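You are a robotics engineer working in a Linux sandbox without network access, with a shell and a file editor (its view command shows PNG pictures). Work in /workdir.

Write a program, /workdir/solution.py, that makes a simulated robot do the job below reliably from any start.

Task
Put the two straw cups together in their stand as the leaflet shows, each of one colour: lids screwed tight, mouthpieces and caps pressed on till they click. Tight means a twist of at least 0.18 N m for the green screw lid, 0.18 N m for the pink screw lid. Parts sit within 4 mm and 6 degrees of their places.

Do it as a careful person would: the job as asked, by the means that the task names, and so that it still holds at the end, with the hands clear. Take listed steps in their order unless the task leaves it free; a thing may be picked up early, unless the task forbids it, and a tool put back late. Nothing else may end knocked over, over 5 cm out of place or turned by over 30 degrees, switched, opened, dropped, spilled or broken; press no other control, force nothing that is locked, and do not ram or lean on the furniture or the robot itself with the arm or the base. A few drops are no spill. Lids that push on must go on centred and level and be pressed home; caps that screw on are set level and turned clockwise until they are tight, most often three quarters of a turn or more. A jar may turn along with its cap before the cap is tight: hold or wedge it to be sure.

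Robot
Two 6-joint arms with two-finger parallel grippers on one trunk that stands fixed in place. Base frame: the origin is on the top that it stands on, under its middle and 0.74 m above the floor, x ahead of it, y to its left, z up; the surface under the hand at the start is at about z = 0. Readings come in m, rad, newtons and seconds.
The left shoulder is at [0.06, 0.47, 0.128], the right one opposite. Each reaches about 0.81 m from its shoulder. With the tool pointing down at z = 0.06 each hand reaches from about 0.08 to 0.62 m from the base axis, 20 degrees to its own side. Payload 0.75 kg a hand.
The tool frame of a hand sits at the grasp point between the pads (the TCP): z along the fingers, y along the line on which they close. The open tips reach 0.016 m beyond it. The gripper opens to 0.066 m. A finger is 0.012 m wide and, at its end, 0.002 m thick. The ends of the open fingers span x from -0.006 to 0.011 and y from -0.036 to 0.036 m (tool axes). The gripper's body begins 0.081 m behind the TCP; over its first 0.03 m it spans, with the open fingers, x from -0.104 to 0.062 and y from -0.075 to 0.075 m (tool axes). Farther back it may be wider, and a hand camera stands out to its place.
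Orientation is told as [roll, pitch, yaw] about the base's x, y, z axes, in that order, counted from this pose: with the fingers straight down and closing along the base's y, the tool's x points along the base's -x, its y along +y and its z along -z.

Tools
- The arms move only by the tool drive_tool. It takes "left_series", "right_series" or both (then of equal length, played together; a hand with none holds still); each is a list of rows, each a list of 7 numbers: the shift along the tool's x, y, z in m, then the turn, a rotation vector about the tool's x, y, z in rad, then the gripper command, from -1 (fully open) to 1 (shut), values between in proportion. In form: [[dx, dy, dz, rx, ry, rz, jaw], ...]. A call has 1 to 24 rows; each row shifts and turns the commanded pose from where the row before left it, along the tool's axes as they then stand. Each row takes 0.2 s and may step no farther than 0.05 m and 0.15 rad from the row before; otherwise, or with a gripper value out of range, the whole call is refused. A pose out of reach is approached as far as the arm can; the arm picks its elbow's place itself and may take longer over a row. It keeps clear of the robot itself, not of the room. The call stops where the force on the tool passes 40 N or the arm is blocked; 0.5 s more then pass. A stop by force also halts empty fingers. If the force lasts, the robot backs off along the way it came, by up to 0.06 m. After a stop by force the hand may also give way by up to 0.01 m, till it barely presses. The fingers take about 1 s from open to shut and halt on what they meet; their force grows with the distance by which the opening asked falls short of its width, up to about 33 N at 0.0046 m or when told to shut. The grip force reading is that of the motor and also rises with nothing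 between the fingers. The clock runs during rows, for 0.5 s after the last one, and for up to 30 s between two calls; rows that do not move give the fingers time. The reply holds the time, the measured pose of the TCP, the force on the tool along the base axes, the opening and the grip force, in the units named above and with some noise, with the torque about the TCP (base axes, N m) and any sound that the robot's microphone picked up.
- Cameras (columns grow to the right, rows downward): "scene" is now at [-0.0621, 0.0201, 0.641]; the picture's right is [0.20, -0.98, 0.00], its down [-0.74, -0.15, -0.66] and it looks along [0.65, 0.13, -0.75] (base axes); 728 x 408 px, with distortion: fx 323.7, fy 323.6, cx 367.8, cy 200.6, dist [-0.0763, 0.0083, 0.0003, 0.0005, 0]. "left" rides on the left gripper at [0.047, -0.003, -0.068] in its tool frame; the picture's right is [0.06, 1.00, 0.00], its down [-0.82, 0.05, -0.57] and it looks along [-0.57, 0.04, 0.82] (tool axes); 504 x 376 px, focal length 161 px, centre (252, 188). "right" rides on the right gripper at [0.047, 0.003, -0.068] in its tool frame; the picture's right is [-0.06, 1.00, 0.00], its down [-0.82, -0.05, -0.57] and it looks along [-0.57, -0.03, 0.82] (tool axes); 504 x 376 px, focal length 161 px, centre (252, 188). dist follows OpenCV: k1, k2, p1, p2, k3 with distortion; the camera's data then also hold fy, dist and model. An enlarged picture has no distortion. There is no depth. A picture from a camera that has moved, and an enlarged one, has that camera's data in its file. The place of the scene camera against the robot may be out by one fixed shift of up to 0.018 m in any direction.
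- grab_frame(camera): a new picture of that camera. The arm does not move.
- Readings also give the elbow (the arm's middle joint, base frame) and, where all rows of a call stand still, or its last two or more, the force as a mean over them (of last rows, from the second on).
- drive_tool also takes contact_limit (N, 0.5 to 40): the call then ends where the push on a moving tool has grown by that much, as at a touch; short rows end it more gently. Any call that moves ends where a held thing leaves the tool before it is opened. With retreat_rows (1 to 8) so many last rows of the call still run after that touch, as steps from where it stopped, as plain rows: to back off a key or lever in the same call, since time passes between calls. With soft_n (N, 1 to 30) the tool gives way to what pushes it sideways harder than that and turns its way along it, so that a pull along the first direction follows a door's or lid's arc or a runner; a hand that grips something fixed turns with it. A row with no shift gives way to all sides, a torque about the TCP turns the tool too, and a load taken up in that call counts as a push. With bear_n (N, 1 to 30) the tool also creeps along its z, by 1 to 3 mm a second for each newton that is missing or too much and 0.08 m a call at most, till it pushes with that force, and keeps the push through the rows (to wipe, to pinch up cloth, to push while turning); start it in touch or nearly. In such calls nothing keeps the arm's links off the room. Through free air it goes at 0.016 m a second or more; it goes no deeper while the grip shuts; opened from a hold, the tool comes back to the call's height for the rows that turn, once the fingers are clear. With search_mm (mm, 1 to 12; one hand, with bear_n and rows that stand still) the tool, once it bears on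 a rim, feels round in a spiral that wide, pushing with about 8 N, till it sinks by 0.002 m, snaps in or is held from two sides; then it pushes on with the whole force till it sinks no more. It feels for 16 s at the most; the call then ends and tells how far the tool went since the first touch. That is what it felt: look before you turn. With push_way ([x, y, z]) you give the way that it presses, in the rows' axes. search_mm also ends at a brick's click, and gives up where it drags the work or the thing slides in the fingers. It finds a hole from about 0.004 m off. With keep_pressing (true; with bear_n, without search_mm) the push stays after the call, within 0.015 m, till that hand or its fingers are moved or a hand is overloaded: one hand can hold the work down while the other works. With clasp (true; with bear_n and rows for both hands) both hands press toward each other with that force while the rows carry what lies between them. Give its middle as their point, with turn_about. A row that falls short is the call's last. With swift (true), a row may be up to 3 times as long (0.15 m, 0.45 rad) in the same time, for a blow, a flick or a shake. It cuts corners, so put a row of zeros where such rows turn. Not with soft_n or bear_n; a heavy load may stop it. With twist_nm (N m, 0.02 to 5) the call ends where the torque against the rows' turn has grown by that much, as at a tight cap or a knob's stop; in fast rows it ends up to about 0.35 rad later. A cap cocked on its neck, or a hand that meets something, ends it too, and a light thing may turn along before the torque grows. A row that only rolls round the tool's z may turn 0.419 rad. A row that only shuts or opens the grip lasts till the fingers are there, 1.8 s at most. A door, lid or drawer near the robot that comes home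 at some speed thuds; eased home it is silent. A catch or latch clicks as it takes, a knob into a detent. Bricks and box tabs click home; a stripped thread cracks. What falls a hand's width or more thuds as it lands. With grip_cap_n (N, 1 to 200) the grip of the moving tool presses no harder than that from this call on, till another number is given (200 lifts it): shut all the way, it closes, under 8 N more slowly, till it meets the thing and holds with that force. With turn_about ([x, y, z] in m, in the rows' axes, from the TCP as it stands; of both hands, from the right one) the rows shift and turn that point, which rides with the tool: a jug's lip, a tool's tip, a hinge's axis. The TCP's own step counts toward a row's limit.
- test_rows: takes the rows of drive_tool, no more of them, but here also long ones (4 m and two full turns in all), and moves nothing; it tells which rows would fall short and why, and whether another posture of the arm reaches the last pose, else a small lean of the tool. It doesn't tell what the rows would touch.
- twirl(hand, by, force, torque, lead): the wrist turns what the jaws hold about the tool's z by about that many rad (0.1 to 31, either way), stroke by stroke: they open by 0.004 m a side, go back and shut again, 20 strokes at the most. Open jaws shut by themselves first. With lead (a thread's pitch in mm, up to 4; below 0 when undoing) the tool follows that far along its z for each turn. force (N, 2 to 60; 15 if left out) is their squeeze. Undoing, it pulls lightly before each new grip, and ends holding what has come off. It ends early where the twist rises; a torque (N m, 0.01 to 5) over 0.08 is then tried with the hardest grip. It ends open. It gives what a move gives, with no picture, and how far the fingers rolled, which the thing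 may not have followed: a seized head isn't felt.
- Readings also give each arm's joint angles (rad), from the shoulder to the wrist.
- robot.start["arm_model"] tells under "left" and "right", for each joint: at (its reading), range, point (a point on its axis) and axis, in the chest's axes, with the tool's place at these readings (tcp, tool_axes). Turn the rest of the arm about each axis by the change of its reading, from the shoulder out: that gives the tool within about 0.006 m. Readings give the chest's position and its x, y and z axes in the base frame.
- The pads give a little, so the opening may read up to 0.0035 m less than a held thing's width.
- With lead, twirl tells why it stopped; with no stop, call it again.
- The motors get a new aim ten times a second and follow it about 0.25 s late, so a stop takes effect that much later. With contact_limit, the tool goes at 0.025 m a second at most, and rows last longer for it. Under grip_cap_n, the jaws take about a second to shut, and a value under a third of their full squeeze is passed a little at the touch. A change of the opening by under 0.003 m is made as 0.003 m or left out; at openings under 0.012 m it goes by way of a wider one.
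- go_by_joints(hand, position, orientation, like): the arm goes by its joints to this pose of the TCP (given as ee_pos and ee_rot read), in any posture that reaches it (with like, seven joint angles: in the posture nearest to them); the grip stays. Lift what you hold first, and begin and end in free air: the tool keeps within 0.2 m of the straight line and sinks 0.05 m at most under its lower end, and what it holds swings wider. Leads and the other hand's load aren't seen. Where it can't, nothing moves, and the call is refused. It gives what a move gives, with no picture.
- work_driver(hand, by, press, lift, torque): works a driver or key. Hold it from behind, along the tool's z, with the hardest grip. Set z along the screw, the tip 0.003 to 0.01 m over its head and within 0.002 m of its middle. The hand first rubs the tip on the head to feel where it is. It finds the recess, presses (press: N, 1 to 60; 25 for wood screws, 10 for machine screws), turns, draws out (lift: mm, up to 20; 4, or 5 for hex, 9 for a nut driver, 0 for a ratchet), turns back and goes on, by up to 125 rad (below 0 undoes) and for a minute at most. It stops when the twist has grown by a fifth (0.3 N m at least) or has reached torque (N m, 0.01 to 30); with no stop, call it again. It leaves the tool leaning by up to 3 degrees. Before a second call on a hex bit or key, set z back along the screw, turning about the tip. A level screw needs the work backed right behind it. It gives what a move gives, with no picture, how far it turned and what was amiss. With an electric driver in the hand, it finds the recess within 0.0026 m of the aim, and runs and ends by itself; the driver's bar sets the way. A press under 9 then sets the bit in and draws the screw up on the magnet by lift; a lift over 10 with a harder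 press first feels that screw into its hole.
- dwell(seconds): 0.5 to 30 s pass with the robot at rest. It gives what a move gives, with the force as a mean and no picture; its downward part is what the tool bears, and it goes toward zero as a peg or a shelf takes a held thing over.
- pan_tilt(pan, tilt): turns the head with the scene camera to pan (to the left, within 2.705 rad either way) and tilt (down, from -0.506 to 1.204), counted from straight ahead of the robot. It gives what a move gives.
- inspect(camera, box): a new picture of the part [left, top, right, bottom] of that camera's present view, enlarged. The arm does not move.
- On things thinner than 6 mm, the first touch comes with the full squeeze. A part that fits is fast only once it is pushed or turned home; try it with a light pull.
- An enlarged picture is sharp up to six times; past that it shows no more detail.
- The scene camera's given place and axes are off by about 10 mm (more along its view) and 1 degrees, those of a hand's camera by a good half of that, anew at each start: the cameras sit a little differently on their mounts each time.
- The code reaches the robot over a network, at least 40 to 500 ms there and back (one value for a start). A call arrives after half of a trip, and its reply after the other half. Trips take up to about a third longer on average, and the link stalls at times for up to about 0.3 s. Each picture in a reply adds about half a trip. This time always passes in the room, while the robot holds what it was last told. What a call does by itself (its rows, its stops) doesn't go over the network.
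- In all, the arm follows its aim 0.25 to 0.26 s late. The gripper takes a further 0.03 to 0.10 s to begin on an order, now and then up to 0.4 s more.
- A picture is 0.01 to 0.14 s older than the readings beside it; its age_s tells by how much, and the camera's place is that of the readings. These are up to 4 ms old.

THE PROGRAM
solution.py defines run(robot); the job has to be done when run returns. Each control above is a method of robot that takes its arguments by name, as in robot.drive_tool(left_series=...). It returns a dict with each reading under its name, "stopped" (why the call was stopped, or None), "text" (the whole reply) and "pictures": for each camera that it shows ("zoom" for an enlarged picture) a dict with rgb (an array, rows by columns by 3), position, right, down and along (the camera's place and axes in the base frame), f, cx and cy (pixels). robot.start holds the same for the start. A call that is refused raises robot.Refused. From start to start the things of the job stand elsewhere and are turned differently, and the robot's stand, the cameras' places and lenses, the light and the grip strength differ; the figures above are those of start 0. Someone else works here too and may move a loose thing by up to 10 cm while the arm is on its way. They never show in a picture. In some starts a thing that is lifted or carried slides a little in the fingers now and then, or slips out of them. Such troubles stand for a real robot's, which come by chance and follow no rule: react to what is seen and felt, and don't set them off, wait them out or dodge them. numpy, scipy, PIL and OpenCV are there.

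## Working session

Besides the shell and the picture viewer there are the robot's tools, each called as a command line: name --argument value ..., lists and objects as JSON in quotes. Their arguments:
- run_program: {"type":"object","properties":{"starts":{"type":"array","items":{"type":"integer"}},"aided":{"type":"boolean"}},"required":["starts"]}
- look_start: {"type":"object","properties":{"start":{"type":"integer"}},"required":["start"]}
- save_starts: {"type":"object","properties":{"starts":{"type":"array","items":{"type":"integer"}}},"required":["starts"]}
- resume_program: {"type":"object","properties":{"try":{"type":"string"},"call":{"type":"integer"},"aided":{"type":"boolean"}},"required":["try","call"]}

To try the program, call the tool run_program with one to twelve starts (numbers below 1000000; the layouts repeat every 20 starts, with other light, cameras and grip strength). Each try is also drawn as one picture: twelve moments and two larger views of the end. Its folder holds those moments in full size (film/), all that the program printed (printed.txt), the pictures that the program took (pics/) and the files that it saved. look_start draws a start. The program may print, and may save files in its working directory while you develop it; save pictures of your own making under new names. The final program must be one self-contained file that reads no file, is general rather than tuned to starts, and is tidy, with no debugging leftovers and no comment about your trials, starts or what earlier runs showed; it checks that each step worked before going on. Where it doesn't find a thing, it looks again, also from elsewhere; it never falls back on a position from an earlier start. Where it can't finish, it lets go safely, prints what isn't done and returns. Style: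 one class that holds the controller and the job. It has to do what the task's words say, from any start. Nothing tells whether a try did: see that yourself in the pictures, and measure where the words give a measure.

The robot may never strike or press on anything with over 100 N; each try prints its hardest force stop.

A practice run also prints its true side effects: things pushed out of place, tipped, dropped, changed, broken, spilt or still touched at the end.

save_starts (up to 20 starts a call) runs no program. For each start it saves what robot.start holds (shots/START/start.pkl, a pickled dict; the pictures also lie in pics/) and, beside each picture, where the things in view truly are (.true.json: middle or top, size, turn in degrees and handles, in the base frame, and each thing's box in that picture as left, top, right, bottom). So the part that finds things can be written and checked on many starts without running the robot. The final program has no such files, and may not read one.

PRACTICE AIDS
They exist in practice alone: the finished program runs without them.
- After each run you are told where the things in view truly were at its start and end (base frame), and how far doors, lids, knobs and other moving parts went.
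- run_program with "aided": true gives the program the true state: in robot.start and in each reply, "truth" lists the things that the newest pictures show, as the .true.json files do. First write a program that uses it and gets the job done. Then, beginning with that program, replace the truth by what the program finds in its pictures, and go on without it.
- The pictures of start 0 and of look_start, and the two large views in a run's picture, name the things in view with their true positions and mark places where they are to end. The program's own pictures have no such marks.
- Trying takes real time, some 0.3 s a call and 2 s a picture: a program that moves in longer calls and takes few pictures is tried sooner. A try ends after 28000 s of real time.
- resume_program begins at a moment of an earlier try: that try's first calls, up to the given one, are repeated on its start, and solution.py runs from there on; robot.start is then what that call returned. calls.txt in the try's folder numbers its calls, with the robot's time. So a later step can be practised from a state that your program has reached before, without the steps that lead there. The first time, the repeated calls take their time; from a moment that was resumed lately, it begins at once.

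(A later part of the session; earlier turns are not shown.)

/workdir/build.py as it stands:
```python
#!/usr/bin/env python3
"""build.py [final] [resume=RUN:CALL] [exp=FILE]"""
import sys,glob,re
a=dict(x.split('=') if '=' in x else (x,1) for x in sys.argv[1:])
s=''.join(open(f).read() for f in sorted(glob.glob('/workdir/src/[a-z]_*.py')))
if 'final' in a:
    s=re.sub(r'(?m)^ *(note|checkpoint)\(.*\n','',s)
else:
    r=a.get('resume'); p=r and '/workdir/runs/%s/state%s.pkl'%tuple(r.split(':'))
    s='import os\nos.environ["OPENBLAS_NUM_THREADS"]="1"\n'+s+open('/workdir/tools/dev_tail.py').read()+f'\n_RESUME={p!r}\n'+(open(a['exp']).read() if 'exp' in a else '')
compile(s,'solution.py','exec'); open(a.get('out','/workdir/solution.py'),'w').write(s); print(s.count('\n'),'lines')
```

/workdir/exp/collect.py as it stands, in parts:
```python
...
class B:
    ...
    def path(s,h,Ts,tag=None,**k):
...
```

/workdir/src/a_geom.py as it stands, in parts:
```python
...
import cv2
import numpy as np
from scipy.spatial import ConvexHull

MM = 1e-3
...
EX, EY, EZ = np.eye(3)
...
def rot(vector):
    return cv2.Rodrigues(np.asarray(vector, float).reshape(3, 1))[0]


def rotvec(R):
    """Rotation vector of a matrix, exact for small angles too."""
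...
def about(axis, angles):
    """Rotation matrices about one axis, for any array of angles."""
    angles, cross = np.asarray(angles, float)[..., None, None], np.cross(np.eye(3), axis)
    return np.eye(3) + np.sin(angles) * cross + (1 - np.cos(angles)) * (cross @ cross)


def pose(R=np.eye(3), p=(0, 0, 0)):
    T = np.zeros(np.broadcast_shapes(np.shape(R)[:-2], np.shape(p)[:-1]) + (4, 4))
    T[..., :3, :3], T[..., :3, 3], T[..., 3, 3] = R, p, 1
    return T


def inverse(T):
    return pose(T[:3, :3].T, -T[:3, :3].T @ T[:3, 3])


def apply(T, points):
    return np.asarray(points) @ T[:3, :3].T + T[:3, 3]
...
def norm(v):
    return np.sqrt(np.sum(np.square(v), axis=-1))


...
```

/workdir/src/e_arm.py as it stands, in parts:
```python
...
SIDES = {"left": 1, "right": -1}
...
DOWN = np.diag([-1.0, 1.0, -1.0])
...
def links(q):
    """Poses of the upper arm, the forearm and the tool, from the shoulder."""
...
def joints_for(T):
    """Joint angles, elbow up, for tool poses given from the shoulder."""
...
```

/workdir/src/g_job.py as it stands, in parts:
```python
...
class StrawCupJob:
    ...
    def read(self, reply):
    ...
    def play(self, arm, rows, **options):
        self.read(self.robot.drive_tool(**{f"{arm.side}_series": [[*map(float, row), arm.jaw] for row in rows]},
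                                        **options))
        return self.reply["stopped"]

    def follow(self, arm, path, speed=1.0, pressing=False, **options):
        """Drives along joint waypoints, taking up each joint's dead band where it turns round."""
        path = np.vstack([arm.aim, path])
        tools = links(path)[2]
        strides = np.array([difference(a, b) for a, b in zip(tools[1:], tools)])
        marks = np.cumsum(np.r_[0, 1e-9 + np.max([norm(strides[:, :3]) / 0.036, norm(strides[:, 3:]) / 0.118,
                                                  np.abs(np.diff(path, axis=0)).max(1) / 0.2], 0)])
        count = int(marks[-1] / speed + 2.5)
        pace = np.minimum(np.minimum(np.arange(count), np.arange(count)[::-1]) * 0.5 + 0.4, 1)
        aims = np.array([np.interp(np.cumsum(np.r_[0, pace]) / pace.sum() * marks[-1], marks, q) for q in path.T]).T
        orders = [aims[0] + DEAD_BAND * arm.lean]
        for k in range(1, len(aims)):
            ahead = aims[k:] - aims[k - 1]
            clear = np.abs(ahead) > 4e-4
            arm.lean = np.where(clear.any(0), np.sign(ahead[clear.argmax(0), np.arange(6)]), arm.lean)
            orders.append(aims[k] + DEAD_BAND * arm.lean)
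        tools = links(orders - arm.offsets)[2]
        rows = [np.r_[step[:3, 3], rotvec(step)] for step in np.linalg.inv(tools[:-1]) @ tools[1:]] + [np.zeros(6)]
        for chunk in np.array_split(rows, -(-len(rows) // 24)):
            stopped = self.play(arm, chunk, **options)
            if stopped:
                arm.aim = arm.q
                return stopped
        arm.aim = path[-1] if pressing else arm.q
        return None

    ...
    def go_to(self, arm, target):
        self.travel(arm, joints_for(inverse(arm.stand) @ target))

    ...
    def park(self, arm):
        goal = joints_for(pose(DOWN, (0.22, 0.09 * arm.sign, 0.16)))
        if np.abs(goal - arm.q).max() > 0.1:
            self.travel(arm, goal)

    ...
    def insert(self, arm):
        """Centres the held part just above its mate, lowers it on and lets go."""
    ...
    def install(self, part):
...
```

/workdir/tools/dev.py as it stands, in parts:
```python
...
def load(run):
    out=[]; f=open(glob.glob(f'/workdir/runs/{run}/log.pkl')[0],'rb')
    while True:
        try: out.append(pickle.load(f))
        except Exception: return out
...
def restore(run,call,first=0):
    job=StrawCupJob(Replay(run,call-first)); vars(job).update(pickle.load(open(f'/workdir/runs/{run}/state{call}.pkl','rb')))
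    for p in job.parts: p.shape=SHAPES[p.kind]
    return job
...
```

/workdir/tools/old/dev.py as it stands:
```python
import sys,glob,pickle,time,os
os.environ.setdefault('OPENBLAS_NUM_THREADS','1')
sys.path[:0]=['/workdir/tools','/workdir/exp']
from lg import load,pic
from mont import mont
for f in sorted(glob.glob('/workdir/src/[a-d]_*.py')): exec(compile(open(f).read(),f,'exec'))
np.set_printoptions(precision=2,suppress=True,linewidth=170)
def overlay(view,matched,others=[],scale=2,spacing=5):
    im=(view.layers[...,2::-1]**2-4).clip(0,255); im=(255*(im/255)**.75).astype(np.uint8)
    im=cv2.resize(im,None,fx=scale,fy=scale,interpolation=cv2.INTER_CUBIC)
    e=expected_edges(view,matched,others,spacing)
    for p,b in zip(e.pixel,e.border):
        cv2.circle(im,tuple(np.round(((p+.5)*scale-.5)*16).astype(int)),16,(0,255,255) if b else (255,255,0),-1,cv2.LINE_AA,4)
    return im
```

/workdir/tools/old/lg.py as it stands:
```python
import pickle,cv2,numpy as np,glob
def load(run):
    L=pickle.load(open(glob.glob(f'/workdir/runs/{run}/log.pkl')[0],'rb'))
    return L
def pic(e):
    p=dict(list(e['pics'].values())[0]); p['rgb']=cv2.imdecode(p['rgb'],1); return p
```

```bash
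cd /workdir && grep -v found runs/008_start4/notes.txt | cut -c1-220 | head -50
```

```text
[28 o1] model [ 3.25  2.39 -0.73 -0.02  0.02 -0.   -2.63  3.56 10.5  -0.17  0.    0.08 -1.6  -0.05  0.15  1.31 -1.73  2.08] [1.32 1.74 1.96 1.6  1.63 1.99 0.62 0.89 2.06]
[50 o1] model [-3.94  1.83  0.06  0.09  0.39 -0.   -1.23 -2.85  0.11 -0.65  0.28 -0.11 -1.18 -0.33  0.05  0.57  1.34 -2.48] [1.14 3.57 3.6  2.42 1.27 0.57 2.55 1.87 2.44]
[52 o1] checkpoint 130.10
[56 o2] plan green cup left 0.00 0.00 0.00 0.00 tilt 0.31 0.00 
[58 o3]   measure [-0.86 -0.42  0.26  0.03  0.17  0.08] ((green cup 0.90 49 0.85 40)) 
[58 o3]   pick moved [-0.64 -0.72  1.4  -0.45  0.39 -0.02]
[60 o3]   settle [-2.7   0.49  0.08  0.1   0.22  0.22] [  0.    -0.    -0.   -13.18   4.6    1.38]
[61 o3]   settle [ 1.13  0.65  1.06 -0.06 -0.62 -0.38] [3.1  0.   0.   0.   2.07 9.8 ]
[62 o3]   settle [ 1.5  -1.28  1.73 -0.66 -0.84  0.12] [ 0.   -0.   -6.32  6.59  2.39 -4.59]
[63 o3]   settle [-1.05 -0.7   0.7  -0.5  -0.56 -0.16] [ 0.   -0.   -2.38 -5.7   1.23  5.04]
[65 o3]   gripped 51.40 52.00 12.60
[67 o4]   measure [-1.26 -0.92  0.94  0.28  0.05  0.14] ((green cup 0.96 94 0.87 97)) 
[67 o4]   in hand [ 1.05  1.41  0.23 -0.84 -0.2   0.  ]
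[70 o6]   measure [-0.77 -0.38 -0.88  0.25  0.04  0.03] ((green cup 0.66 162 0.85 243))  
[70 o6]   off green cup [-1.04 -3.49 49.42] 0.56 mate [ 1.21 67.99 19.  ] 0.00
[72 o6]   settle [ 1.9   0.37  1.25 -0.41 -0.53 -0.  ] [ 0.   -2.69  0.    6.   -2.07  0.  ]
[73 o6]   settle [ 0.55 -0.51  0.81 -0.28  0.16  0.38] [ 0.   -1.6  -0.    0.56 -2.06 -6.55]
[74 o6]   settle [ 0.67 -0.58  0.31 -0.27  0.15  0.09] [ 0.   -0.62 -0.    0.67 -2.78 -1.52]
[75 o6]   settle [ 1.02 -0.51  0.11 -0.22  0.19 -0.02] [ 0.    0.    0.    1.76 -3.46  0.  ]
[78 o8]   measure [-0.38 -0.27 -0.01  0.15  0.14  0.16] ((green cup 0.73 165 0.90 245))  
[78 o8]   off green cup [ 1.43  0.13 23.21] 0.76 mate [ 1.21 67.99 19.  ] 0.00
[78 o8]   settle [-1.43 -0.13 -0.71 -0.15  0.75  0.  ] [-2.41  0.    2.39  0.    0.   -2.45]
[79 o8]   settle [-0.89  1.27 -1.52 -0.02  0.86  0.06] [ 0.   -0.    5.04  0.    0.   -0.71]
[80 o8]   settle [-0.27  0.72 -0.02 -0.1   0.78  0.06] [ 0.   -1.48  2.81  0.67  0.   -0.99]
[81 o8]   settle [ 0.44 -0.26 -0.31 -0.22  0.66 -0.34] [ 0.   -0.   -0.    0.   -1.54  7.41]
[84 o10]   measure [-0.52 -0.27  0.13  0.18  0.2   0.15] ((green cup 0.68 162 0.91 244))  
[84 o10]   off green cup [-0.29  0.08 21.19] 0.77 mate [ 1.21 67.99 19.  ] 0.00
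[87 o12]   measure [-1.43 -0.11 -0.99  0.04 -0.35  0.29] ((green cup 0.98 47 0.98 129))  
[87 o12]   off green cup [ 0.7  -1.35 15.39] 2.22 mate [ 1.21 67.99 19.  ] 0.00
[90 o14]   measure [-1.8   0.31 -0.94 -0.1  -0.65  0.23] ((green cup 1.00 1 1.00 2))  
[90 o14] CRASH Traceback (most recent call last):
  File "solution.py", line 1568, in run
    (_experiment if "_experiment" in globals() else StrawCupJob.run)(job)
    ~~~~~~~~~~~~~~~~~~~~~~~~~~~~~~~~~~~~~~~~~~~~~~~~~~~~~~~~~~~~~~~~^^^^^
  File "solution.py", line 1488, in run
    self.install(part)
    ~~~~~~~~~~~~^^^^^^
  File "solution.py", line 1477, in install
    self.deliver(self.pick(part))
    ~~~~~~~~~~~~^^^^^^^^^^^^^^^^^
  File "solution.py", line 1423, in deliver
    return self.insert(arm)
           ~~~~~~~~~~~^^^^^
  File "solution.py", line 1459, in insert
    note("  down", self.reply[f"{arm.side}_contact_force"], self.look_at_seat(arm, part, 2).above / MM)
                                                            ~~~~~~~~~~~~~~~~~^^^^^^^^^^^^^^
  File "solution.py", line 1247, in look_at_seat
    raise RuntimeError(f"the {part.name} isn't where it should be")
RuntimeError: the green cup isn't where it should be
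```

```bash
cd /workdir && cat tools/mont.py tools/crop.py; python3 tools/mont.py pics/a.png 4 480 runs/008_start1/o00[3-9]_m.jpg runs/008_start1/o01[0-4]_m.jpg
```

```text
import sys,cv2,numpy as np
def mont(ims,cols,out,w=None):
    ims=[cv2.imread(i) if isinstance(i,str) else i for i in ims]
    if w: ims=[cv2.resize(i,(w,int(i.shape[0]*w/i.shape[1])),interpolation=cv2.INTER_AREA) for i in ims]
    H=max(i.shape[0] for i in ims);W=max(i.shape[1] for i in ims)
    rows=(len(ims)+cols-1)//cols
    m=np.zeros((rows*H,cols*W,3),np.uint8)
    for k,i in enumerate(ims):
        r,c=divmod(k,cols); m[r*H:r*H+i.shape[0],c*W:c*W+i.shape[1]]=i
    cv2.imwrite(out,m)
if __name__=='__main__':
    mont(sys.argv[4:],int(sys.argv[2]),sys.argv[1],int(sys.argv[3]) or None)
import sys,cv2
from mont import mont
ims=[]
for a in sys.argv[2:]:
    f,*b=a.split(':'); im=cv2.imread(f)
    if b: x,y,w,h,s=map(float,b[0].split(',')); im=cv2.resize(im[int(y):int(y+h),int(x):int(x+w)],None,fx=s,fy=s,interpolation=cv2.INTER_CUBIC)
    ims.append(im)
mont(ims,int(sys.argv[1]),'/workdir/pics/a.png')
```

View /workdir/pics/a.png

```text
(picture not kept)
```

```bash
cd /workdir && cat > /tmp/t.py <<'E'
import sys; sys.path.insert(0,'/workdir/tools')
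from dev import *
import dev
dev.note=lambda *a:0
j=restore('008_start1',49)
try: j.install(j.parts[0])
except RuntimeError as e: print(e)
R=j.parts[0].pose[:3,:3]; print(np.abs(R@R.T-np.eye(3)).max())
E
python3 /tmp/t.py
python3 - <<'E'
import re
p='/workdir/src/a_geom.py'; s=open(p).read()
s=s.replace('''def inverse(T):
    return pose(T[:3, :3].T, -T[:3, :3].T @ T[:3, 3])


''','').replace('import numpy as np\n','import numpy as np\nfrom numpy.linalg import inv as inverse\n')
open(p,'w').write(s)
import glob
for p in glob.glob('/workdir/src/*.py'):
    s=open(p).read().replace('np.linalg.inv(','inverse('); open(p,'w').write(s)
E
python3 /tmp/t.py
```

```text
the green cup isn't where it should be
0.8668658605769965
1.2323475573339238e-14
```

```bash
cd /workdir && ./build.py
```

```text
1570 lines
```

run_program --starts '[1,4]' --aided true

```text
start 1: the program ran to its end; ended at 123 s after 55 calls; force stops 0; side effects: none; picture: runs/009_start1/film.png
truly, at the start (base frame, m): green cup middle [0.116, 0.27, 0.046], turned 154.0 degrees; green handle ring middle [0.298, 0.379, 0.033], turned 167.0 degrees; green valve straw middle [0.273, 0.29, 0.027], turned -33.0 degrees; pink cup middle [0.211, 0.153, 0.055], turned -170.0 degrees; pink handle ring middle [0.388, -0.235, 0.039], turned -90.0 degrees; pink valve straw middle [0.488, -0.218, 0.057], turned 110.0 degrees; green screw lid middle [0.187, 0.035, 0.023], turned -75.0 degrees; green mouthpiece middle [0.211, 0.222, 0.017], turned -75.0 degrees; green dust cap middle [0.499, 0.395, 0.022], turned -19.0 degrees; pink screw lid middle [0.225, -0.24, 0.023], turned -90.0 degrees; pink mouthpiece middle [0.235, -0.07, 0.017], turned -59.0 degrees; pink dust cap middle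 [0.145, -0.091, 0.022], turned -18.0 degrees; white cup stand middle [0.31, 0.05, 0.024], turned -90.0 degrees; straw cup board middle [0.31, 0.05, 0.044], turned -90.0 degrees; straw cup leaflet middle [0.59, 0.079, 0.133], turned -89.0 degrees
truly, at the end (base frame, m): green cup middle [0.033, 0.314, 0.046], turned 155.0 degrees; green handle ring middle [0.298, 0.379, 0.033], turned 167.0 degrees; green valve straw middle [0.273, 0.29, 0.027], turned -33.0 degrees; pink cup middle [0.211, 0.153, 0.055], turned -170.0 degrees; pink handle ring middle [0.388, -0.235, 0.039], turned -90.0 degrees; pink valve straw middle [0.488, -0.218, 0.057], turned 110.0 degrees; green screw lid middle [0.187, 0.035, 0.023], turned -75.0 degrees; green mouthpiece middle [0.211, 0.222, 0.017], turned -75.0 degrees; green dust cap middle [0.499, 0.395, 0.022], turned -19.0 degrees; pink screw lid middle [0.225, -0.24, 0.023], turned -90.0 degrees; pink mouthpiece middle [0.235, -0.07, 0.017], turned -59.0 degrees; pink dust cap middle [0.145, -0.091, 0.022], turned -18.0 degrees; white cup stand middle [0.31, 0.05, 0.024], turned -90.0 degrees; straw cup board middle [0.31, 0.05, 0.044], turned -90.0 degrees; yellow t-shirt middle [0.286, 0.668, 0.032], its own corners (two of the hem, then the upper outer ends) [[0.29, 0.589, 0.001], [0.282, 0.661, 0.001], [0.384, 0.717, 0.001], [0.209, 0.613, 0.001]], the middle of its top edge [0.309, 0.752, 0.005], 21% lying open
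Traceback (most recent call last):
  File "solution.py", line 1565, in run
    (_experiment if "_experiment" in globals() else StrawCupJob.run)(job)
    ~~~~~~~~~~~~~~~~~~~~~~~~~~~~~~~~~~~~~~~~~~~~~~~~~~~~~~~~~~~~~~~~^^^^^
  File "solution.py", line 1485, in run
    self.install(part)
    ~~~~~~~~~~~~^^^^^^
  File "solution.py", line 1474, in install
    self.deliver(self.pick(part))
                 ~~~~~~~~~^^^^^^
  File "solution.py", line 1390, in pick
    raise RuntimeError(f"the {part.name} has moved")
RuntimeError: the green cup has moved

start 4: the program ran to its end; ended at 239 s after 137 calls; force stops 0; side effects: cups pink is still touched; picture: runs/009_start4/film.png
truly, at the start (base frame, m): green cup middle [0.127, 0.084, 0.046], turned 166.0 degrees; green handle ring middle [0.394, 0.351, 0.028], turned -120.0 degrees; green valve straw middle [0.475, 0.227, 0.024], turned -75.0 degrees; pink cup middle [0.463, -0.036, 0.055], turned 121.0 degrees; pink handle ring middle [0.438, -0.285, 0.039], turned -90.0 degrees; pink valve straw middle [0.162, -0.205, 0.057], turned 94.0 degrees; green screw lid middle [0.275, 0.29, 0.023], turned -90.0 degrees; green mouthpiece middle [0.476, -0.125, 0.017], turned -65.0 degrees; green dust cap middle [0.526, 0.322, 0.025], turned -36.0 degrees; pink screw lid middle [0.275, -0.29, 0.023], turned -90.0 degrees; pink mouthpiece middle [0.26, 0.028, 0.017], turned -2.0 degrees; pink dust cap middle [0.224, -0.026, 0.031], turned -68.0 degrees; white cup stand middle [0.36, 0.0, 0.024], turned -90.0 degrees; straw cup board middle [0.36, 0.0, 0.044], turned -90.0 degrees; straw cup leaflet middle [0.637, 0.003, 0.133], turned -90.0 degrees
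truly, at the end (base frame, m): green cup middle [0.359, 0.068, 0.065], turned -173.0 degrees; green handle ring middle [0.372, 0.366, 0.019], turned -131.0 degrees; green valve straw middle [0.477, 0.222, 0.024], turned -77.0 degrees; pink cup middle [0.362, -0.064, 0.087], turned 125.0 degrees; pink handle ring middle [0.438, -0.285, 0.039], turned -90.0 degrees; pink valve straw middle [0.162, -0.205, 0.057], turned 94.0 degrees; green screw lid middle [0.275, 0.29, 0.023], turned -90.0 degrees; green mouthpiece middle [0.476, -0.125, 0.017], turned -65.0 degrees; green dust cap middle [0.526, 0.322, 0.025], turned -36.0 degrees; pink screw lid middle [0.275, -0.29, 0.023], turned -90.0 degrees; pink mouthpiece middle [0.26, 0.028, 0.017], turned -2.0 degrees; pink dust cap middle [0.11, 0.348, 0.022], turned -74.0 degrees; white cup stand middle [0.36, 0.0, 0.024], turned -90.0 degrees; straw cup board middle [0.36, 0.0, 0.044], turned -90.0 degrees; yellow t-shirt middle [0.336, 0.618, 0.032], its own corners (two of the hem, then the upper outer ends) [[0.34, 0.539, 0.001], [0.332, 0.611, 0.001], [0.434, 0.667, 0.001], [0.259, 0.563, 0.001]], the middle of its top edge [0.359, 0.702, 0.005], 21% lying open; straw cup leaflet middle [0.637, 0.003, 0.133], turned -90.0 degrees
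1565, in run
    (_experiment if "_experiment" in globals() else StrawCupJob.run)(job)
    ~~~~~~~~~~~~~~~~~~~~~~~~~~~~~~~~~~~~~~~~~~~~~~~~~~~~~~~~~~~~~~~~^^^^^
  File "solution.py", line 1485, in run
    self.install(part)
    ~~~~~~~~~~~~^^^^^^
  File "solution.py", line 1474, in install
    self.deliver(self.pick(part))
    ~~~~~~~~~~~~^^^^^^^^^^^^^^^^^
  File "solution.py", line 1420, in deliver
    return self.insert(arm)
           ~~~~~~~~~~~^^^^^
  File "solution.py", line 1454, in insert
    raise RuntimeError(f"the {part.name} doesn't go on")
RuntimeError: the pink cup doesn't go on
```

```bash
cd /workdir && grep -v "^\[[0-9] " runs/009_start4/notes.txt | cut -c1-200 | head -90
```

```text
[28 o1] model [ 3.21  2.81 -0.52  0.04  0.02 -0.   -2.63  3.45 10.52 -0.18  0.02  0.08 -1.64 -0.08  0.15  1.29 -1.74  2.07] [1.79 1.57 2.31 2.76 1.32 1.53 1.8  1.1  2.5 ]
[50 o1] model [-4.02  2.25 -0.22 -0.01  0.44 -0.   -1.04 -2.37  0.29 -0.53  0.26 -0.11 -1.18 -0.56  0.16  0.56  1.32 -2.43] [2.72 2.32 6.26 2.11 0.55 0.56 1.93 2.31 3.43]
[52 o1] checkpoint 130.30
[56 o2] plan green cup left 0.00 0.00 0.00 0.00 tilt 0.33 0.00 
[58 o3]   measure [-0.43  0.01  0.01 -0.11  0.12  0.01] ((green cup 0.96 48 0.92 39)) 
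[58 o3]   pick moved [-0.7  -0.29  1.11 -0.71 -0.34  0.03]
[60 o3]   settle [-0.45  1.38 -0.45 -0.   -0.03 -0.07] [ 0.   -0.    1.66 -1.1   4.15  1.74]
[61 o3]   settle [-0.38  0.15  0.37 -0.17 -0.07 -0.07] [ 0.   -0.    0.   -1.77  0.9   2.  ]
[62 o3]   gripped 51.10 52.00 12.00
[64 o4]   measure [-1.08 -0.46  0.52  0.18  0.07  0.08] ((green cup 0.93 92 0.87 103)) 
[64 o4]   in hand [-0.67 -0.74 -1.75  0.53 -0.05 -0.  ]
[67 o6]   measure [-0.44 -0.3  -0.04 -0.01  0.09  0.08] ((green cup 0.65 154 0.93 240))  
[67 o6]   off green cup [-1.06 -0.62 45.58] 0.67 mate [ 1.24 67.99 19.  ] 0.00
[69 o6]   settle [ 0.59 -1.14  7.27 -0.19 -0.15  0.  ] [  0.   -13.98   0.     0.     0.    -0.93]
[70 o6]   settle [ 1.19 -0.32  1.64  0.09  0.17 -0.  ] [ 0.   -3.08 -0.    2.68 -2.31  0.  ]
[71 o6]   settle [ 0.79  0.49 -3.07  0.28  0.3  -0.08] [  0.    -0.    10.25   3.21 -11.13   0.  ]
[72 o6]   settle [-2.24  1.02 -0.95  0.45  0.97 -0.04] [-2.41 -2.34  7.54  0.    0.   -1.6 ]
[75 o8]   measure [-0.35 -0.11  0.03  0.07  0.12  0.18] ((green cup 0.73 154 0.90 242))  
[75 o8]   off green cup [ 0.27  0.25 22.51] 0.87 mate [ 1.24 67.99 19.  ] 0.00
[78 o10]   measure [-0.46 -0.23 -0.12  0.21  0.12  0.16] ((green cup 0.61 122 0.90 236))  
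[78 o10]   off green cup [ 0.23  0.92 14.86] 0.94 mate [ 1.24 67.99 19.  ] 0.00
[81 o12]   measure [-0.76 -0.26 -0.01  0.32 -0.14  0.24] ((green cup 0.70 94 0.89 235))  
[81 o12]   off green cup [-1.59 -0.55  3.82] 0.53 mate [ 1.24 67.99 19.  ] 0.00
[81 o12]   down (-1.90 1.10 0.30) 3.82
[85 o14]   measure [-0.96 -0.81  0.81  0.4  -0.13  0.19] ((green cup 0.70 153 0.89 253))  
[85 o14]   off green cup [-0.3  -1.76  1.01] 1.00 mate [ 1.24 67.99 19.  ] 0.00
[85 o14] checkpoint 171.20
[90 o14] found green valve straw [478.66 216.74  23.49] 67.58 True 0.81 0.01 1.00
[90 o14] found green dust cap [528.15 315.99  24.48] 101.12 False 0.76 0.02 0.76
[90 o14] found pink dust cap [115.55 351.5   20.1 ] 90.24 True 0.97 0.00 1.00
[90 o15] plan pink cup right 0.10 0.00 0.05 0.05 tilt 20.07 20.00 
[92 o16]   measure [ 0.72 -0.12  0.   -0.05 -0.09  0.  ] ((pink cup 0.90 50 0.90 41)) 
[92 o16]   pick moved [-1.68  0.28  1.82 -0.19  0.14 -0.  ]
[94 o16]   settle [-0.96 -0.8  -3.2  -0.61  0.34  0.34] [ 0.    4.7   0.    0.    5.59 -6.57]
[95 o16]   settle [ 0.03 -0.06 -0.11 -0.14  0.09 -0.  ] [0. 0. 0. 0. 0. 0.]
[96 o16]   gripped 50.00 52.00 11.80
[98 o17]   measure [ 0.73 -0.92  0.16  0.18 -0.11 -0.02] ((pink cup 0.91 86 1.00 97)) 
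[98 o17]   in hand [-3.1   0.33 -1.66  0.09 -0.94 -0.03]
[101 o19]   measure [ 1.28  0.25  0.01 -0.09  0.43  0.21] ((pink cup 0.98 144 0.95 162))  
[101 o19]   off pink cup [ 1.91 -0.13 49.65] 0.35 mate [ -1.24 -67.99  19.  ] 0.00
[103 o19]   settle [-0.36 -1.05 -7.06 -0.19  0.24 -0.  ] [ 0.   13.65  0.   -1.76  0.    1.69]
[104 o19]   settle [-0.39 -1.14  1.51  0.32  0.23 -0.28] [ 0.   -0.   -0.   -2.15  4.04  7.31]
[105 o19]   settle [ 2.03  1.55  4.42  1.03 -0.37 -0.01] [ 0.   -8.26  0.   -3.08 -5.95  2.88]
[106 o19]   settle [ 1.28  0.18  3.95  0.73 -0.1   0.  ] [ 0.   -8.5   0.   -3.82  0.    3.47]
[109 o21]   measure [ 1.    0.34  0.44 -0.04  0.38  0.16] ((pink cup 0.86 141 1.00 171))  
[109 o21]   off pink cup [ 0.67 -0.78 22.36] 0.63 mate [ -1.24 -67.99  19.  ] 0.00
[109 o21]   settle [-0.67  0.78  0.14  0.55  0.3   0.  ] [ 1.74 -0.    0.    0.   -0.78  4.75]
[110 o21]   settle [-0.28  0.03 -0.56  0.4   0.29 -0.04] [0.   0.   0.   0.   0.   6.21]
[112 o23]   measure [ 0.91  0.09  0.47 -0.11  0.35  0.11] ((pink cup 0.88 139 0.99 169))  
[112 o23]   off pink cup [ 0.26 -0.47 23.08] 0.63 mate [ -1.24 -67.99  19.  ] 0.00
[115 o25]   measure [ 0.95  0.23  0.27 -0.21  0.5   0.24] ((pink cup 0.79 137 0.99 170))  
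[115 o25]   off pink cup [ 2.58  3.07 21.31] 0.94 mate [ -1.24 -67.99  19.  ] 0.00
[117 o25]   settle [-1.49 -1.29 -3.05 -0.22  0.08 -0.  ] [0.   0.   5.65 0.   0.   8.83]
[118 o25]   settle [-1.7   0.35 -0.74 -0.13  0.16  0.33] [ 0.   -0.    1.93  7.28  0.   -9.04]
[119 o25]   settle [ 1.15  0.18  0.2  -0.21 -0.35  0.23] [-1.26 -0.    0.    0.   -3.02 -7.1 ]
[120 o25]   settle [ 0.64  0.22 -0.09 -0.12 -0.16 -0.21] [-0.79  0.    0.    0.   -2.    0.  ]
[123 o27]   measure [ 1.1   0.16  0.59 -0.11  0.48  0.23] ((pink cup 0.87 135 0.98 172))  
[123 o27]   off pink cup [-0.48 -0.22 22.96] 0.33 mate [ -1.24 -67.99  19.  ] 0.00
[126 o29]   measure [ 0.94  0.31  0.04 -0.15  0.49  0.18] ((pink cup 0.80 137 0.97 173))  
[126 o29]   off pink cup [ 1.41  0.18 16.51] 0.90 mate [ -1.24 -67.99  19.  ] 0.00
[128 o29]   settle [-0.26 -1.21 -4.25 -0.11  0.03 -0.  ] [ 0.    7.35  1.41 -2.19  0.    0.  ]
[129 o29]   settle [-0.6  -1.32  1.03  0.2  -0.04 -0.34] [ 0.   -0.    0.   -1.91  5.01  7.15]
[130 o29]   settle [ 0.5   1.75  3.29  0.81 -0.13 -0.12] [ 1.   -6.17  0.    0.   -4.01  4.93]
[131 o29]   settle [ 1.86  2.32  3.06  0.81 -0.4   0.2 ] [ 0.   -5.14 -0.    0.   -8.95 -4.07]
[134 o31]   measure [ 0.82  0.23  0.56 -0.07  0.39  0.18] ((pink cup 0.82 139 1.00 170))  
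[134 o31]   off pink cup [ 0.53  0.59 22.28] 0.65 mate [ -1.24 -67.99  19.  ] 0.00
[137 o33]   measure [ 1.01  0.03  0.39 -0.2   0.55  0.27] ((pink cup 0.84 135 0.98 170))  
[137 o33]   off pink cup [ 3.11  5.42 22.32] 1.72 mate [ -1.24 -67.99  19.  ] 0.00
[137 o33] CRASH Traceback (most recent call last):
  File "solution.py", line 1565, in run
    (_experiment if "_experiment" in globals() else StrawCupJob.run)(job)
    ~~~~~~~~~~~~~~~~~~~~~~~~~~~~~~~~~~~~~~~~~~~~~~~~~~~~~~~~~~~~~~~~^^^^^
  File "solution.py", line 1485, in run
    self.install(part)
    ~~~~~~~~~~~~^^^^^^
  File "solution.py", line 1474, in install
    self.deliver(self.pick(part))
    ~~~~~~~~~~~~^^^^^^^^^^^^^^^^^
  File "solution.py", line 1420, in deliver
    return self.insert(arm)
           ~~~~~~~~~~~^^^^^
  File "solution.py", line 1454, in insert
    raise RuntimeError(f"the {part.name} doesn't go on")
RuntimeError: the pink cup doesn't go on

[137 o33] cpu 14.31 sim 238.10
```

View /workdir/runs/009_start4/film.png

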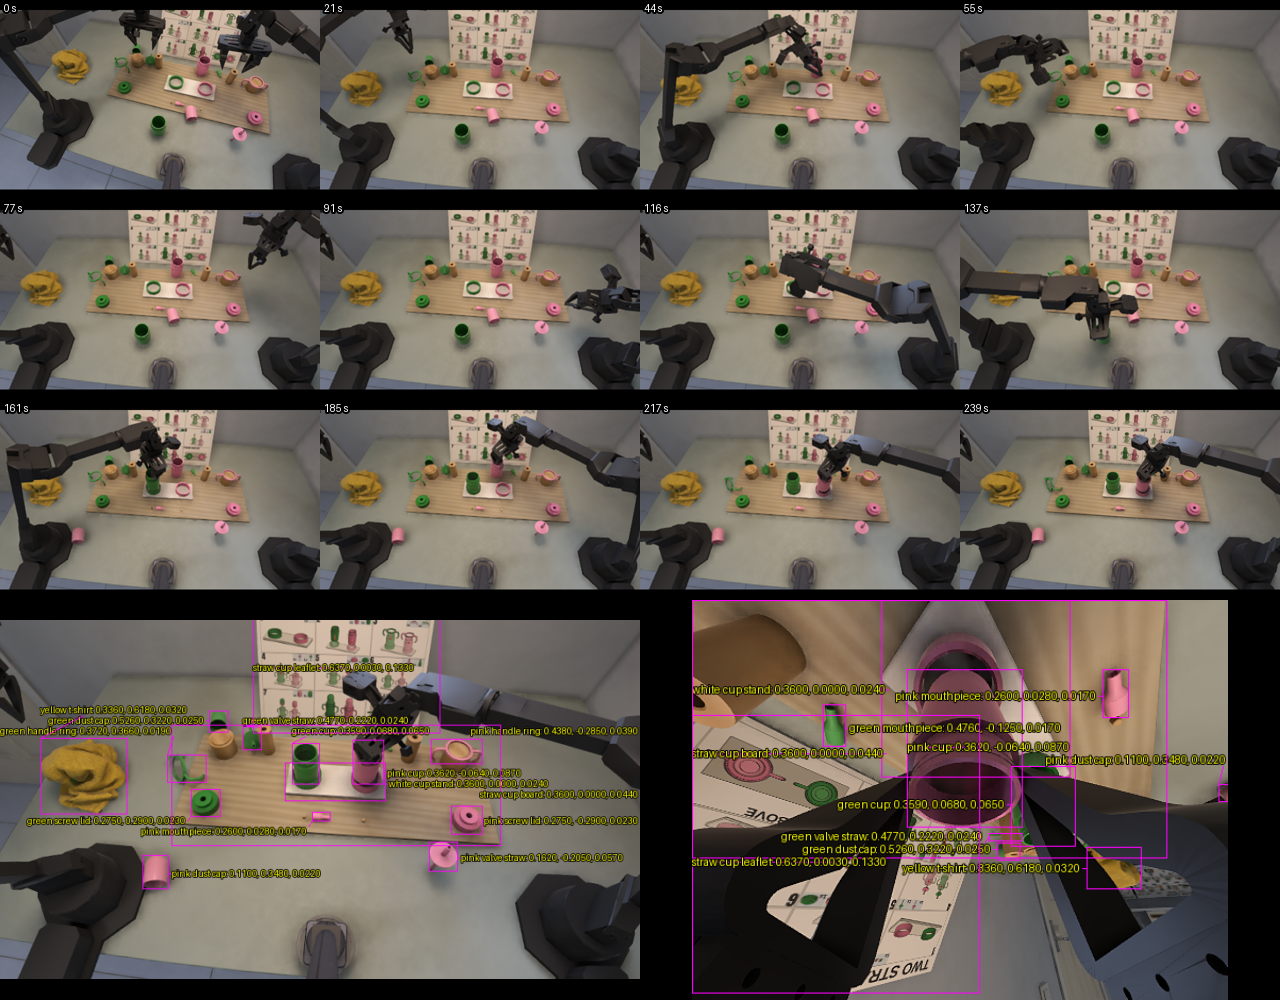

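```bash
cd /workdir && cat > tools/jt.py <<'E'
from dev import *
def series(run,side):
    L=load(run); sh=np.array([0.0598,0.47*SIDES[side],0.128])
    def T(r):
        a,b,c=r[side+'_ee_rot']; return pose(about(EZ,c)@about(EY,b)@about(EX,a)@DOWN,r[side+'_ee_pos']-sh)
    C=T(L[0][2]); out=[]
    for i,(n,a,r) in enumerate(L):
        if n=='drive_tool' and side+'_series' in a:
            P=[C]
            for row in a[side+'_series']: C=C@pose(rot(row[3:6]),row[:3]); P.append(C)
            out.append((i,r['time'],joints_for(np.array(P)),joints_for(T(r)),np.delete(r[side+'_joint angles'],2),r))
    return out
if __name__=='__main__':
    np.set_printoptions(precision=1,formatter={'float':lambda x:'%6.1f'%x})
    q0=None
    for i,t,P,q,qj,r in series(sys.argv[1],sys.argv[2]):
        if len(sys.argv)<4 or int(sys.argv[3])<=i<=int(sys.argv[4]): print('%3d'%i,len(P)-1,np.clip((P[-1]-P[0])*1e3,-99,99),(P[-1]-q)*1e3,np.array(r[sys.argv[2]+'_contact_force']))
E
cd tools; python3 jt.py 009_start4 right; python3 - <<'E'
from dev import *
L=load('009_start4'); last={}
for i,(n,a,r) in enumerate(L):
    for t in r.get('truth',[]):
        if t['name'] in('pink dust cap','green handle ring','green valve straw'):
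            k=(tuple(np.round(t['centre'],3)))
            if t['name'] not in last or norm(np.array(k)-last[t['name']])>.0015: print(i,r.get('time'),t['name'],t['centre'],t['yaw'],t['tilt']); last[t['name']]=k
E
```

```text
  2 17 [ -99.0  -99.0   99.0    2.7   98.3  -99.0] [  19.8  -10.3   -7.4  -16.5    9.7   18.5] [   4.8   -0.8    2.1]
 31 11 [  99.0   99.0  -53.4   55.7  -99.0   92.2] [   5.6    1.0   -4.4   -5.9   -3.8    2.0] [  -4.2   -2.7   -2.6]
 33 20 [  99.0  -99.0   99.0  -99.0   99.0  -99.0] [ -17.2    8.3   -5.7    3.0  -15.2  -13.4] [  -0.5    3.6    1.7]
 35 14 [ -99.0    0.5   98.0  -99.0  -99.0   99.0] [  -0.0   10.9    1.5    5.9    2.2   -0.9] [  -0.4   -0.4    3.7]
 37 15 [ -99.0  -99.0   35.4   99.0   99.0   99.0] [   3.6    4.2   -1.3   -3.1   15.0   14.7] [   1.3    2.9    2.1]
 38 15 [ -99.0  -99.0   35.7   99.0   99.0   99.0] [  28.7    4.9    0.7  -21.2  -22.2   38.3] [   0.7    2.3    1.8]
 40 12 [  99.0   99.0  -99.0  -76.9  -99.0   99.0] [   8.0   12.6  -12.6   -5.6   -6.7   16.7] [  -2.2   -3.6   -0.5]
 42 14 [ -99.0   99.0  -99.0   99.0   99.0  -99.0] [  -4.6    4.6   -4.8    5.5    0.9   -0.2] [  -6.8   -4.6   -1.1]
 44 13 [  99.0   99.0  -99.0  -99.0   99.0   99.0] [   2.4    7.3   -9.6    1.9    3.6    6.4] [  -3.8  -11.7   -5.1]
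 46 18 [  -8.0   51.7   23.2  -99.0   15.4  -99.0] [  -4.4   -1.3   10.4    0.2   -5.3   -2.2] [  -1.4   -4.7   -1.1]
 47 17 [  -3.1   45.3   13.5  -99.0   12.8  -99.0] [  -1.8    1.0   17.2   -2.4   -3.9    3.8] [  -0.6    0.5    1.7]
 49 15 [ -99.0  -99.0   99.0   99.0  -99.0  -99.0] [  -7.8  -14.2    4.7   15.5   -9.6  -15.9] [   2.9    7.7    0.8]
 51 18 [ -99.0  -99.0   87.0   55.8   99.0   99.0] [   8.6   -9.1   -4.5  -13.2    9.4   10.3] [   4.9    1.8    0.6]
 52 17 [ -99.0  -99.0   82.6   42.6   99.0   99.0] [  18.9  -11.7   -2.7  -15.8    5.7   18.2] [   5.0   -1.3    3.9]
 91 20 [  99.0   99.0  -99.0  -28.7  -99.0   99.0] [  -3.8    2.3    0.2    0.7   -7.2   -4.2] [  -5.6   -7.0   -2.4]
 93 4 [ -11.2   36.7   -1.1   20.3  -52.2  -10.4] [  -3.3    1.8    1.6    3.6   -4.2   -1.2] [  -3.8   -3.3   -0.2]
 94 5 [   9.3   37.8   -1.9   -5.4  -32.1   11.2] [   1.7    7.8   -1.0   -1.6    4.2   -2.6] [   0.0    0.0    1.5]
 95 3 [  -0.0    4.6    0.2   -0.1    9.5  -10.5] [   1.3    8.6   -2.3   -1.3   10.0   -7.3] [   1.1    0.7    2.6]
 96 2 [   0.0    0.0    0.0    0.0    0.0    0.0] [   0.7    5.0   -1.2    0.8    3.5   -0.5] [  -0.6   -1.9    2.7]
 97 7 [   1.1  -11.2  -99.0   -2.3   99.0   -6.2] [   1.3   -1.8  -22.2   -3.6   14.4    3.6] [  -4.4   -4.7   -3.8]
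 99 8 [  99.0  -99.0   99.0  -18.5  -99.0   67.1] [   2.9    3.0   -6.7   -0.2    4.5    2.7] [   2.0    4.3    1.6]
102 3 [   6.9   -0.1   -8.2   -7.9    8.6    8.7] [   7.0    2.7  -15.2   -6.4   10.5    6.1] [   0.3   -0.7   -0.8]
103 5 [   3.5   19.8   69.7   -8.4  -85.0    8.2] [   4.4    9.0    6.0   -3.1   -8.4    0.3] [   1.1    0.5    1.9]
104 4 [  -0.0   13.8   -0.2   -1.8    0.1    1.7] [   2.0    8.8   -1.4    0.3    5.5    2.6] [   1.5    0.0    1.2]
105 3 [   0.0   -0.0    0.0   -2.1    8.0    7.3] [   1.2    4.1   -0.9   -1.2    1.6    4.2] [  -2.0   -3.7   -0.1]
106 3 [  -0.0  -24.3    0.2   -3.2  -10.1    3.0] [   0.4  -18.9   -2.6   -3.2   -1.0    5.5] [   3.4    4.4   -2.6]
107 3 [   0.0   -8.5    0.1   -3.9   -0.0    3.5] [   0.2  -20.7   -1.9    3.5   -2.5   -5.5] [   1.9    3.6   -2.6]
110 3 [   1.7   -0.0    0.0   -0.0   -0.8    4.8] [   1.4  -19.4   -1.8    1.6   -2.5   -0.1] [   1.9    2.6   -1.9]
113 6 [  -0.1   24.5   18.6   -0.8  -27.1    1.3] [   0.7    5.7    6.0    2.7   -0.4   -3.2] [   0.7    0.1    1.5]
116 4 [ -10.4  -26.2  -27.3   19.4   46.4  -16.0] [  -3.6  -16.6  -11.1    2.6    4.4   -1.2] [   0.0    0.3   -4.3]
117 3 [  -0.5    0.4   15.8   -6.5  -27.7    4.8] [  -2.3  -17.0    6.8   -2.2   -5.7    1.4] [   4.7    6.8   -0.1]
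118 3 [  -0.0    0.0    5.6   -0.0    0.0    8.8] [  -1.8  -15.4    2.2    2.5    2.6    2.9] [   4.0    5.4   -1.0]
119 3 [   0.0   -0.0    1.9   11.2   -0.0  -13.0] [  -1.9  -14.8    1.0    3.7    1.0   -5.3] [   4.1    6.2   -0.7]
120 3 [  -1.3    0.0   -0.0    0.0   -3.0   -7.1] [  -3.3  -14.7    1.6    5.0   -1.8   -4.8] [   3.2    5.8    0.5]
121 3 [  -0.8    0.0   -0.0    0.0   -2.0   -0.0] [  -3.3  -14.2    1.2    3.8   -3.9   -1.5] [   1.4    3.8   -1.6]
124 5 [  -0.2   24.6   18.2   -4.4  -26.8    4.6] [  -2.4   10.9   -5.1    5.3    5.9   -8.7] [   0.5    1.3    2.1]
127 4 [   9.6  -18.5  -55.6   -5.4   69.9    5.2] [   4.9   -8.0  -19.1   -2.6    9.6    3.1] [  -0.6   -0.8   -3.6]
128 3 [   2.0   19.2   19.4   -5.6  -28.7    4.3] [   3.5    9.4    0.5   -1.9   -6.0   -1.3] [   0.1   -0.5    1.7]
129 3 [   0.0    7.4    1.3   -2.2    0.1    0.0] [   3.6    7.0   -0.6   -3.7    1.3    4.7] [  -1.1   -1.5    0.4]
130 3 [   0.0    0.0    0.0   -1.9    9.0    7.1] [   2.0    6.9   -6.3    2.3    6.3    3.7] [   0.2    1.0    0.8]
131 3 [   0.9  -22.1    0.0   -0.1   -8.1    5.0] [   2.9  -13.4   -7.6   -0.3   -5.2    3.6] [   3.0    3.9   -1.1]
132 3 [  -0.0   -5.2    0.1   -0.0   -9.0   -8.0] [   2.6  -15.4   -6.8    0.9   -6.0    1.2] [   0.8    1.1   -1.6]
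135 5 [  -0.1   24.0   16.5   -0.6  -24.4    5.0] [   0.9    8.4    5.9    0.1   -5.3    2.5] [   1.2    0.7    2.5]
0 0.0 green handle ring [0.394, 0.351, 0.028] -120.0 5
0 0.0 green valve straw [0.475, 0.227, 0.024] -75.0 68
0 0.0 pink dust cap [0.224, -0.026, 0.031] -68.0 90
70 156.5 green valve straw [0.477, 0.222, 0.024] -77.0 68
70 156.5 pink dust cap [0.216, -0.026, 0.03] -175.0 73
71 157.9 pink dust cap [0.165, 0.148, 0.022] 105.0 90
72 159.3 pink dust cap [0.123, 0.302, 0.022] 105.0 90
73 160.7 pink dust cap [0.11, 0.347, 0.022] -74.0 90
96 192.2 green handle ring [0.372, 0.366, 0.019] -131.0 58
```

```bash
cd /workdir && mkdir -p exp && cat > exp/e1.py <<'E'
def _experiment(job):
    arm=job.arms[1]; R=np.random.default_rng(1)
    for a in job.arms: job.park(a)
    job.go_to(arm,pose(about(EZ,0.8)@DOWN,(0.35,-0.07,0.2)))
    job.robot.dwell(seconds=2)
    home=arm.q.copy(); c=home.copy()
    for k in range(48):
        if k%4==0: goal=home+R.normal(size=6)*0.03
        else: goal=c+R.normal(size=6)*(0.008 if k<24 else 0.015)*(R.random(6)<0.5)
        T=links(np.linspace(c,goal,4 if k%4==0 else 2))[2]; c=goal
        job.play(arm,[np.r_[s[:3,3],rotvec(s)] for s in inverse(T[:-1])@T[1:]])
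        for _ in range(3): job.robot.dwell(seconds=0.5)
        if k%2: job.play(arm,np.zeros((1,6)))
E
./build.py exp=exp/e1.py
```

```text
1583 lines
```

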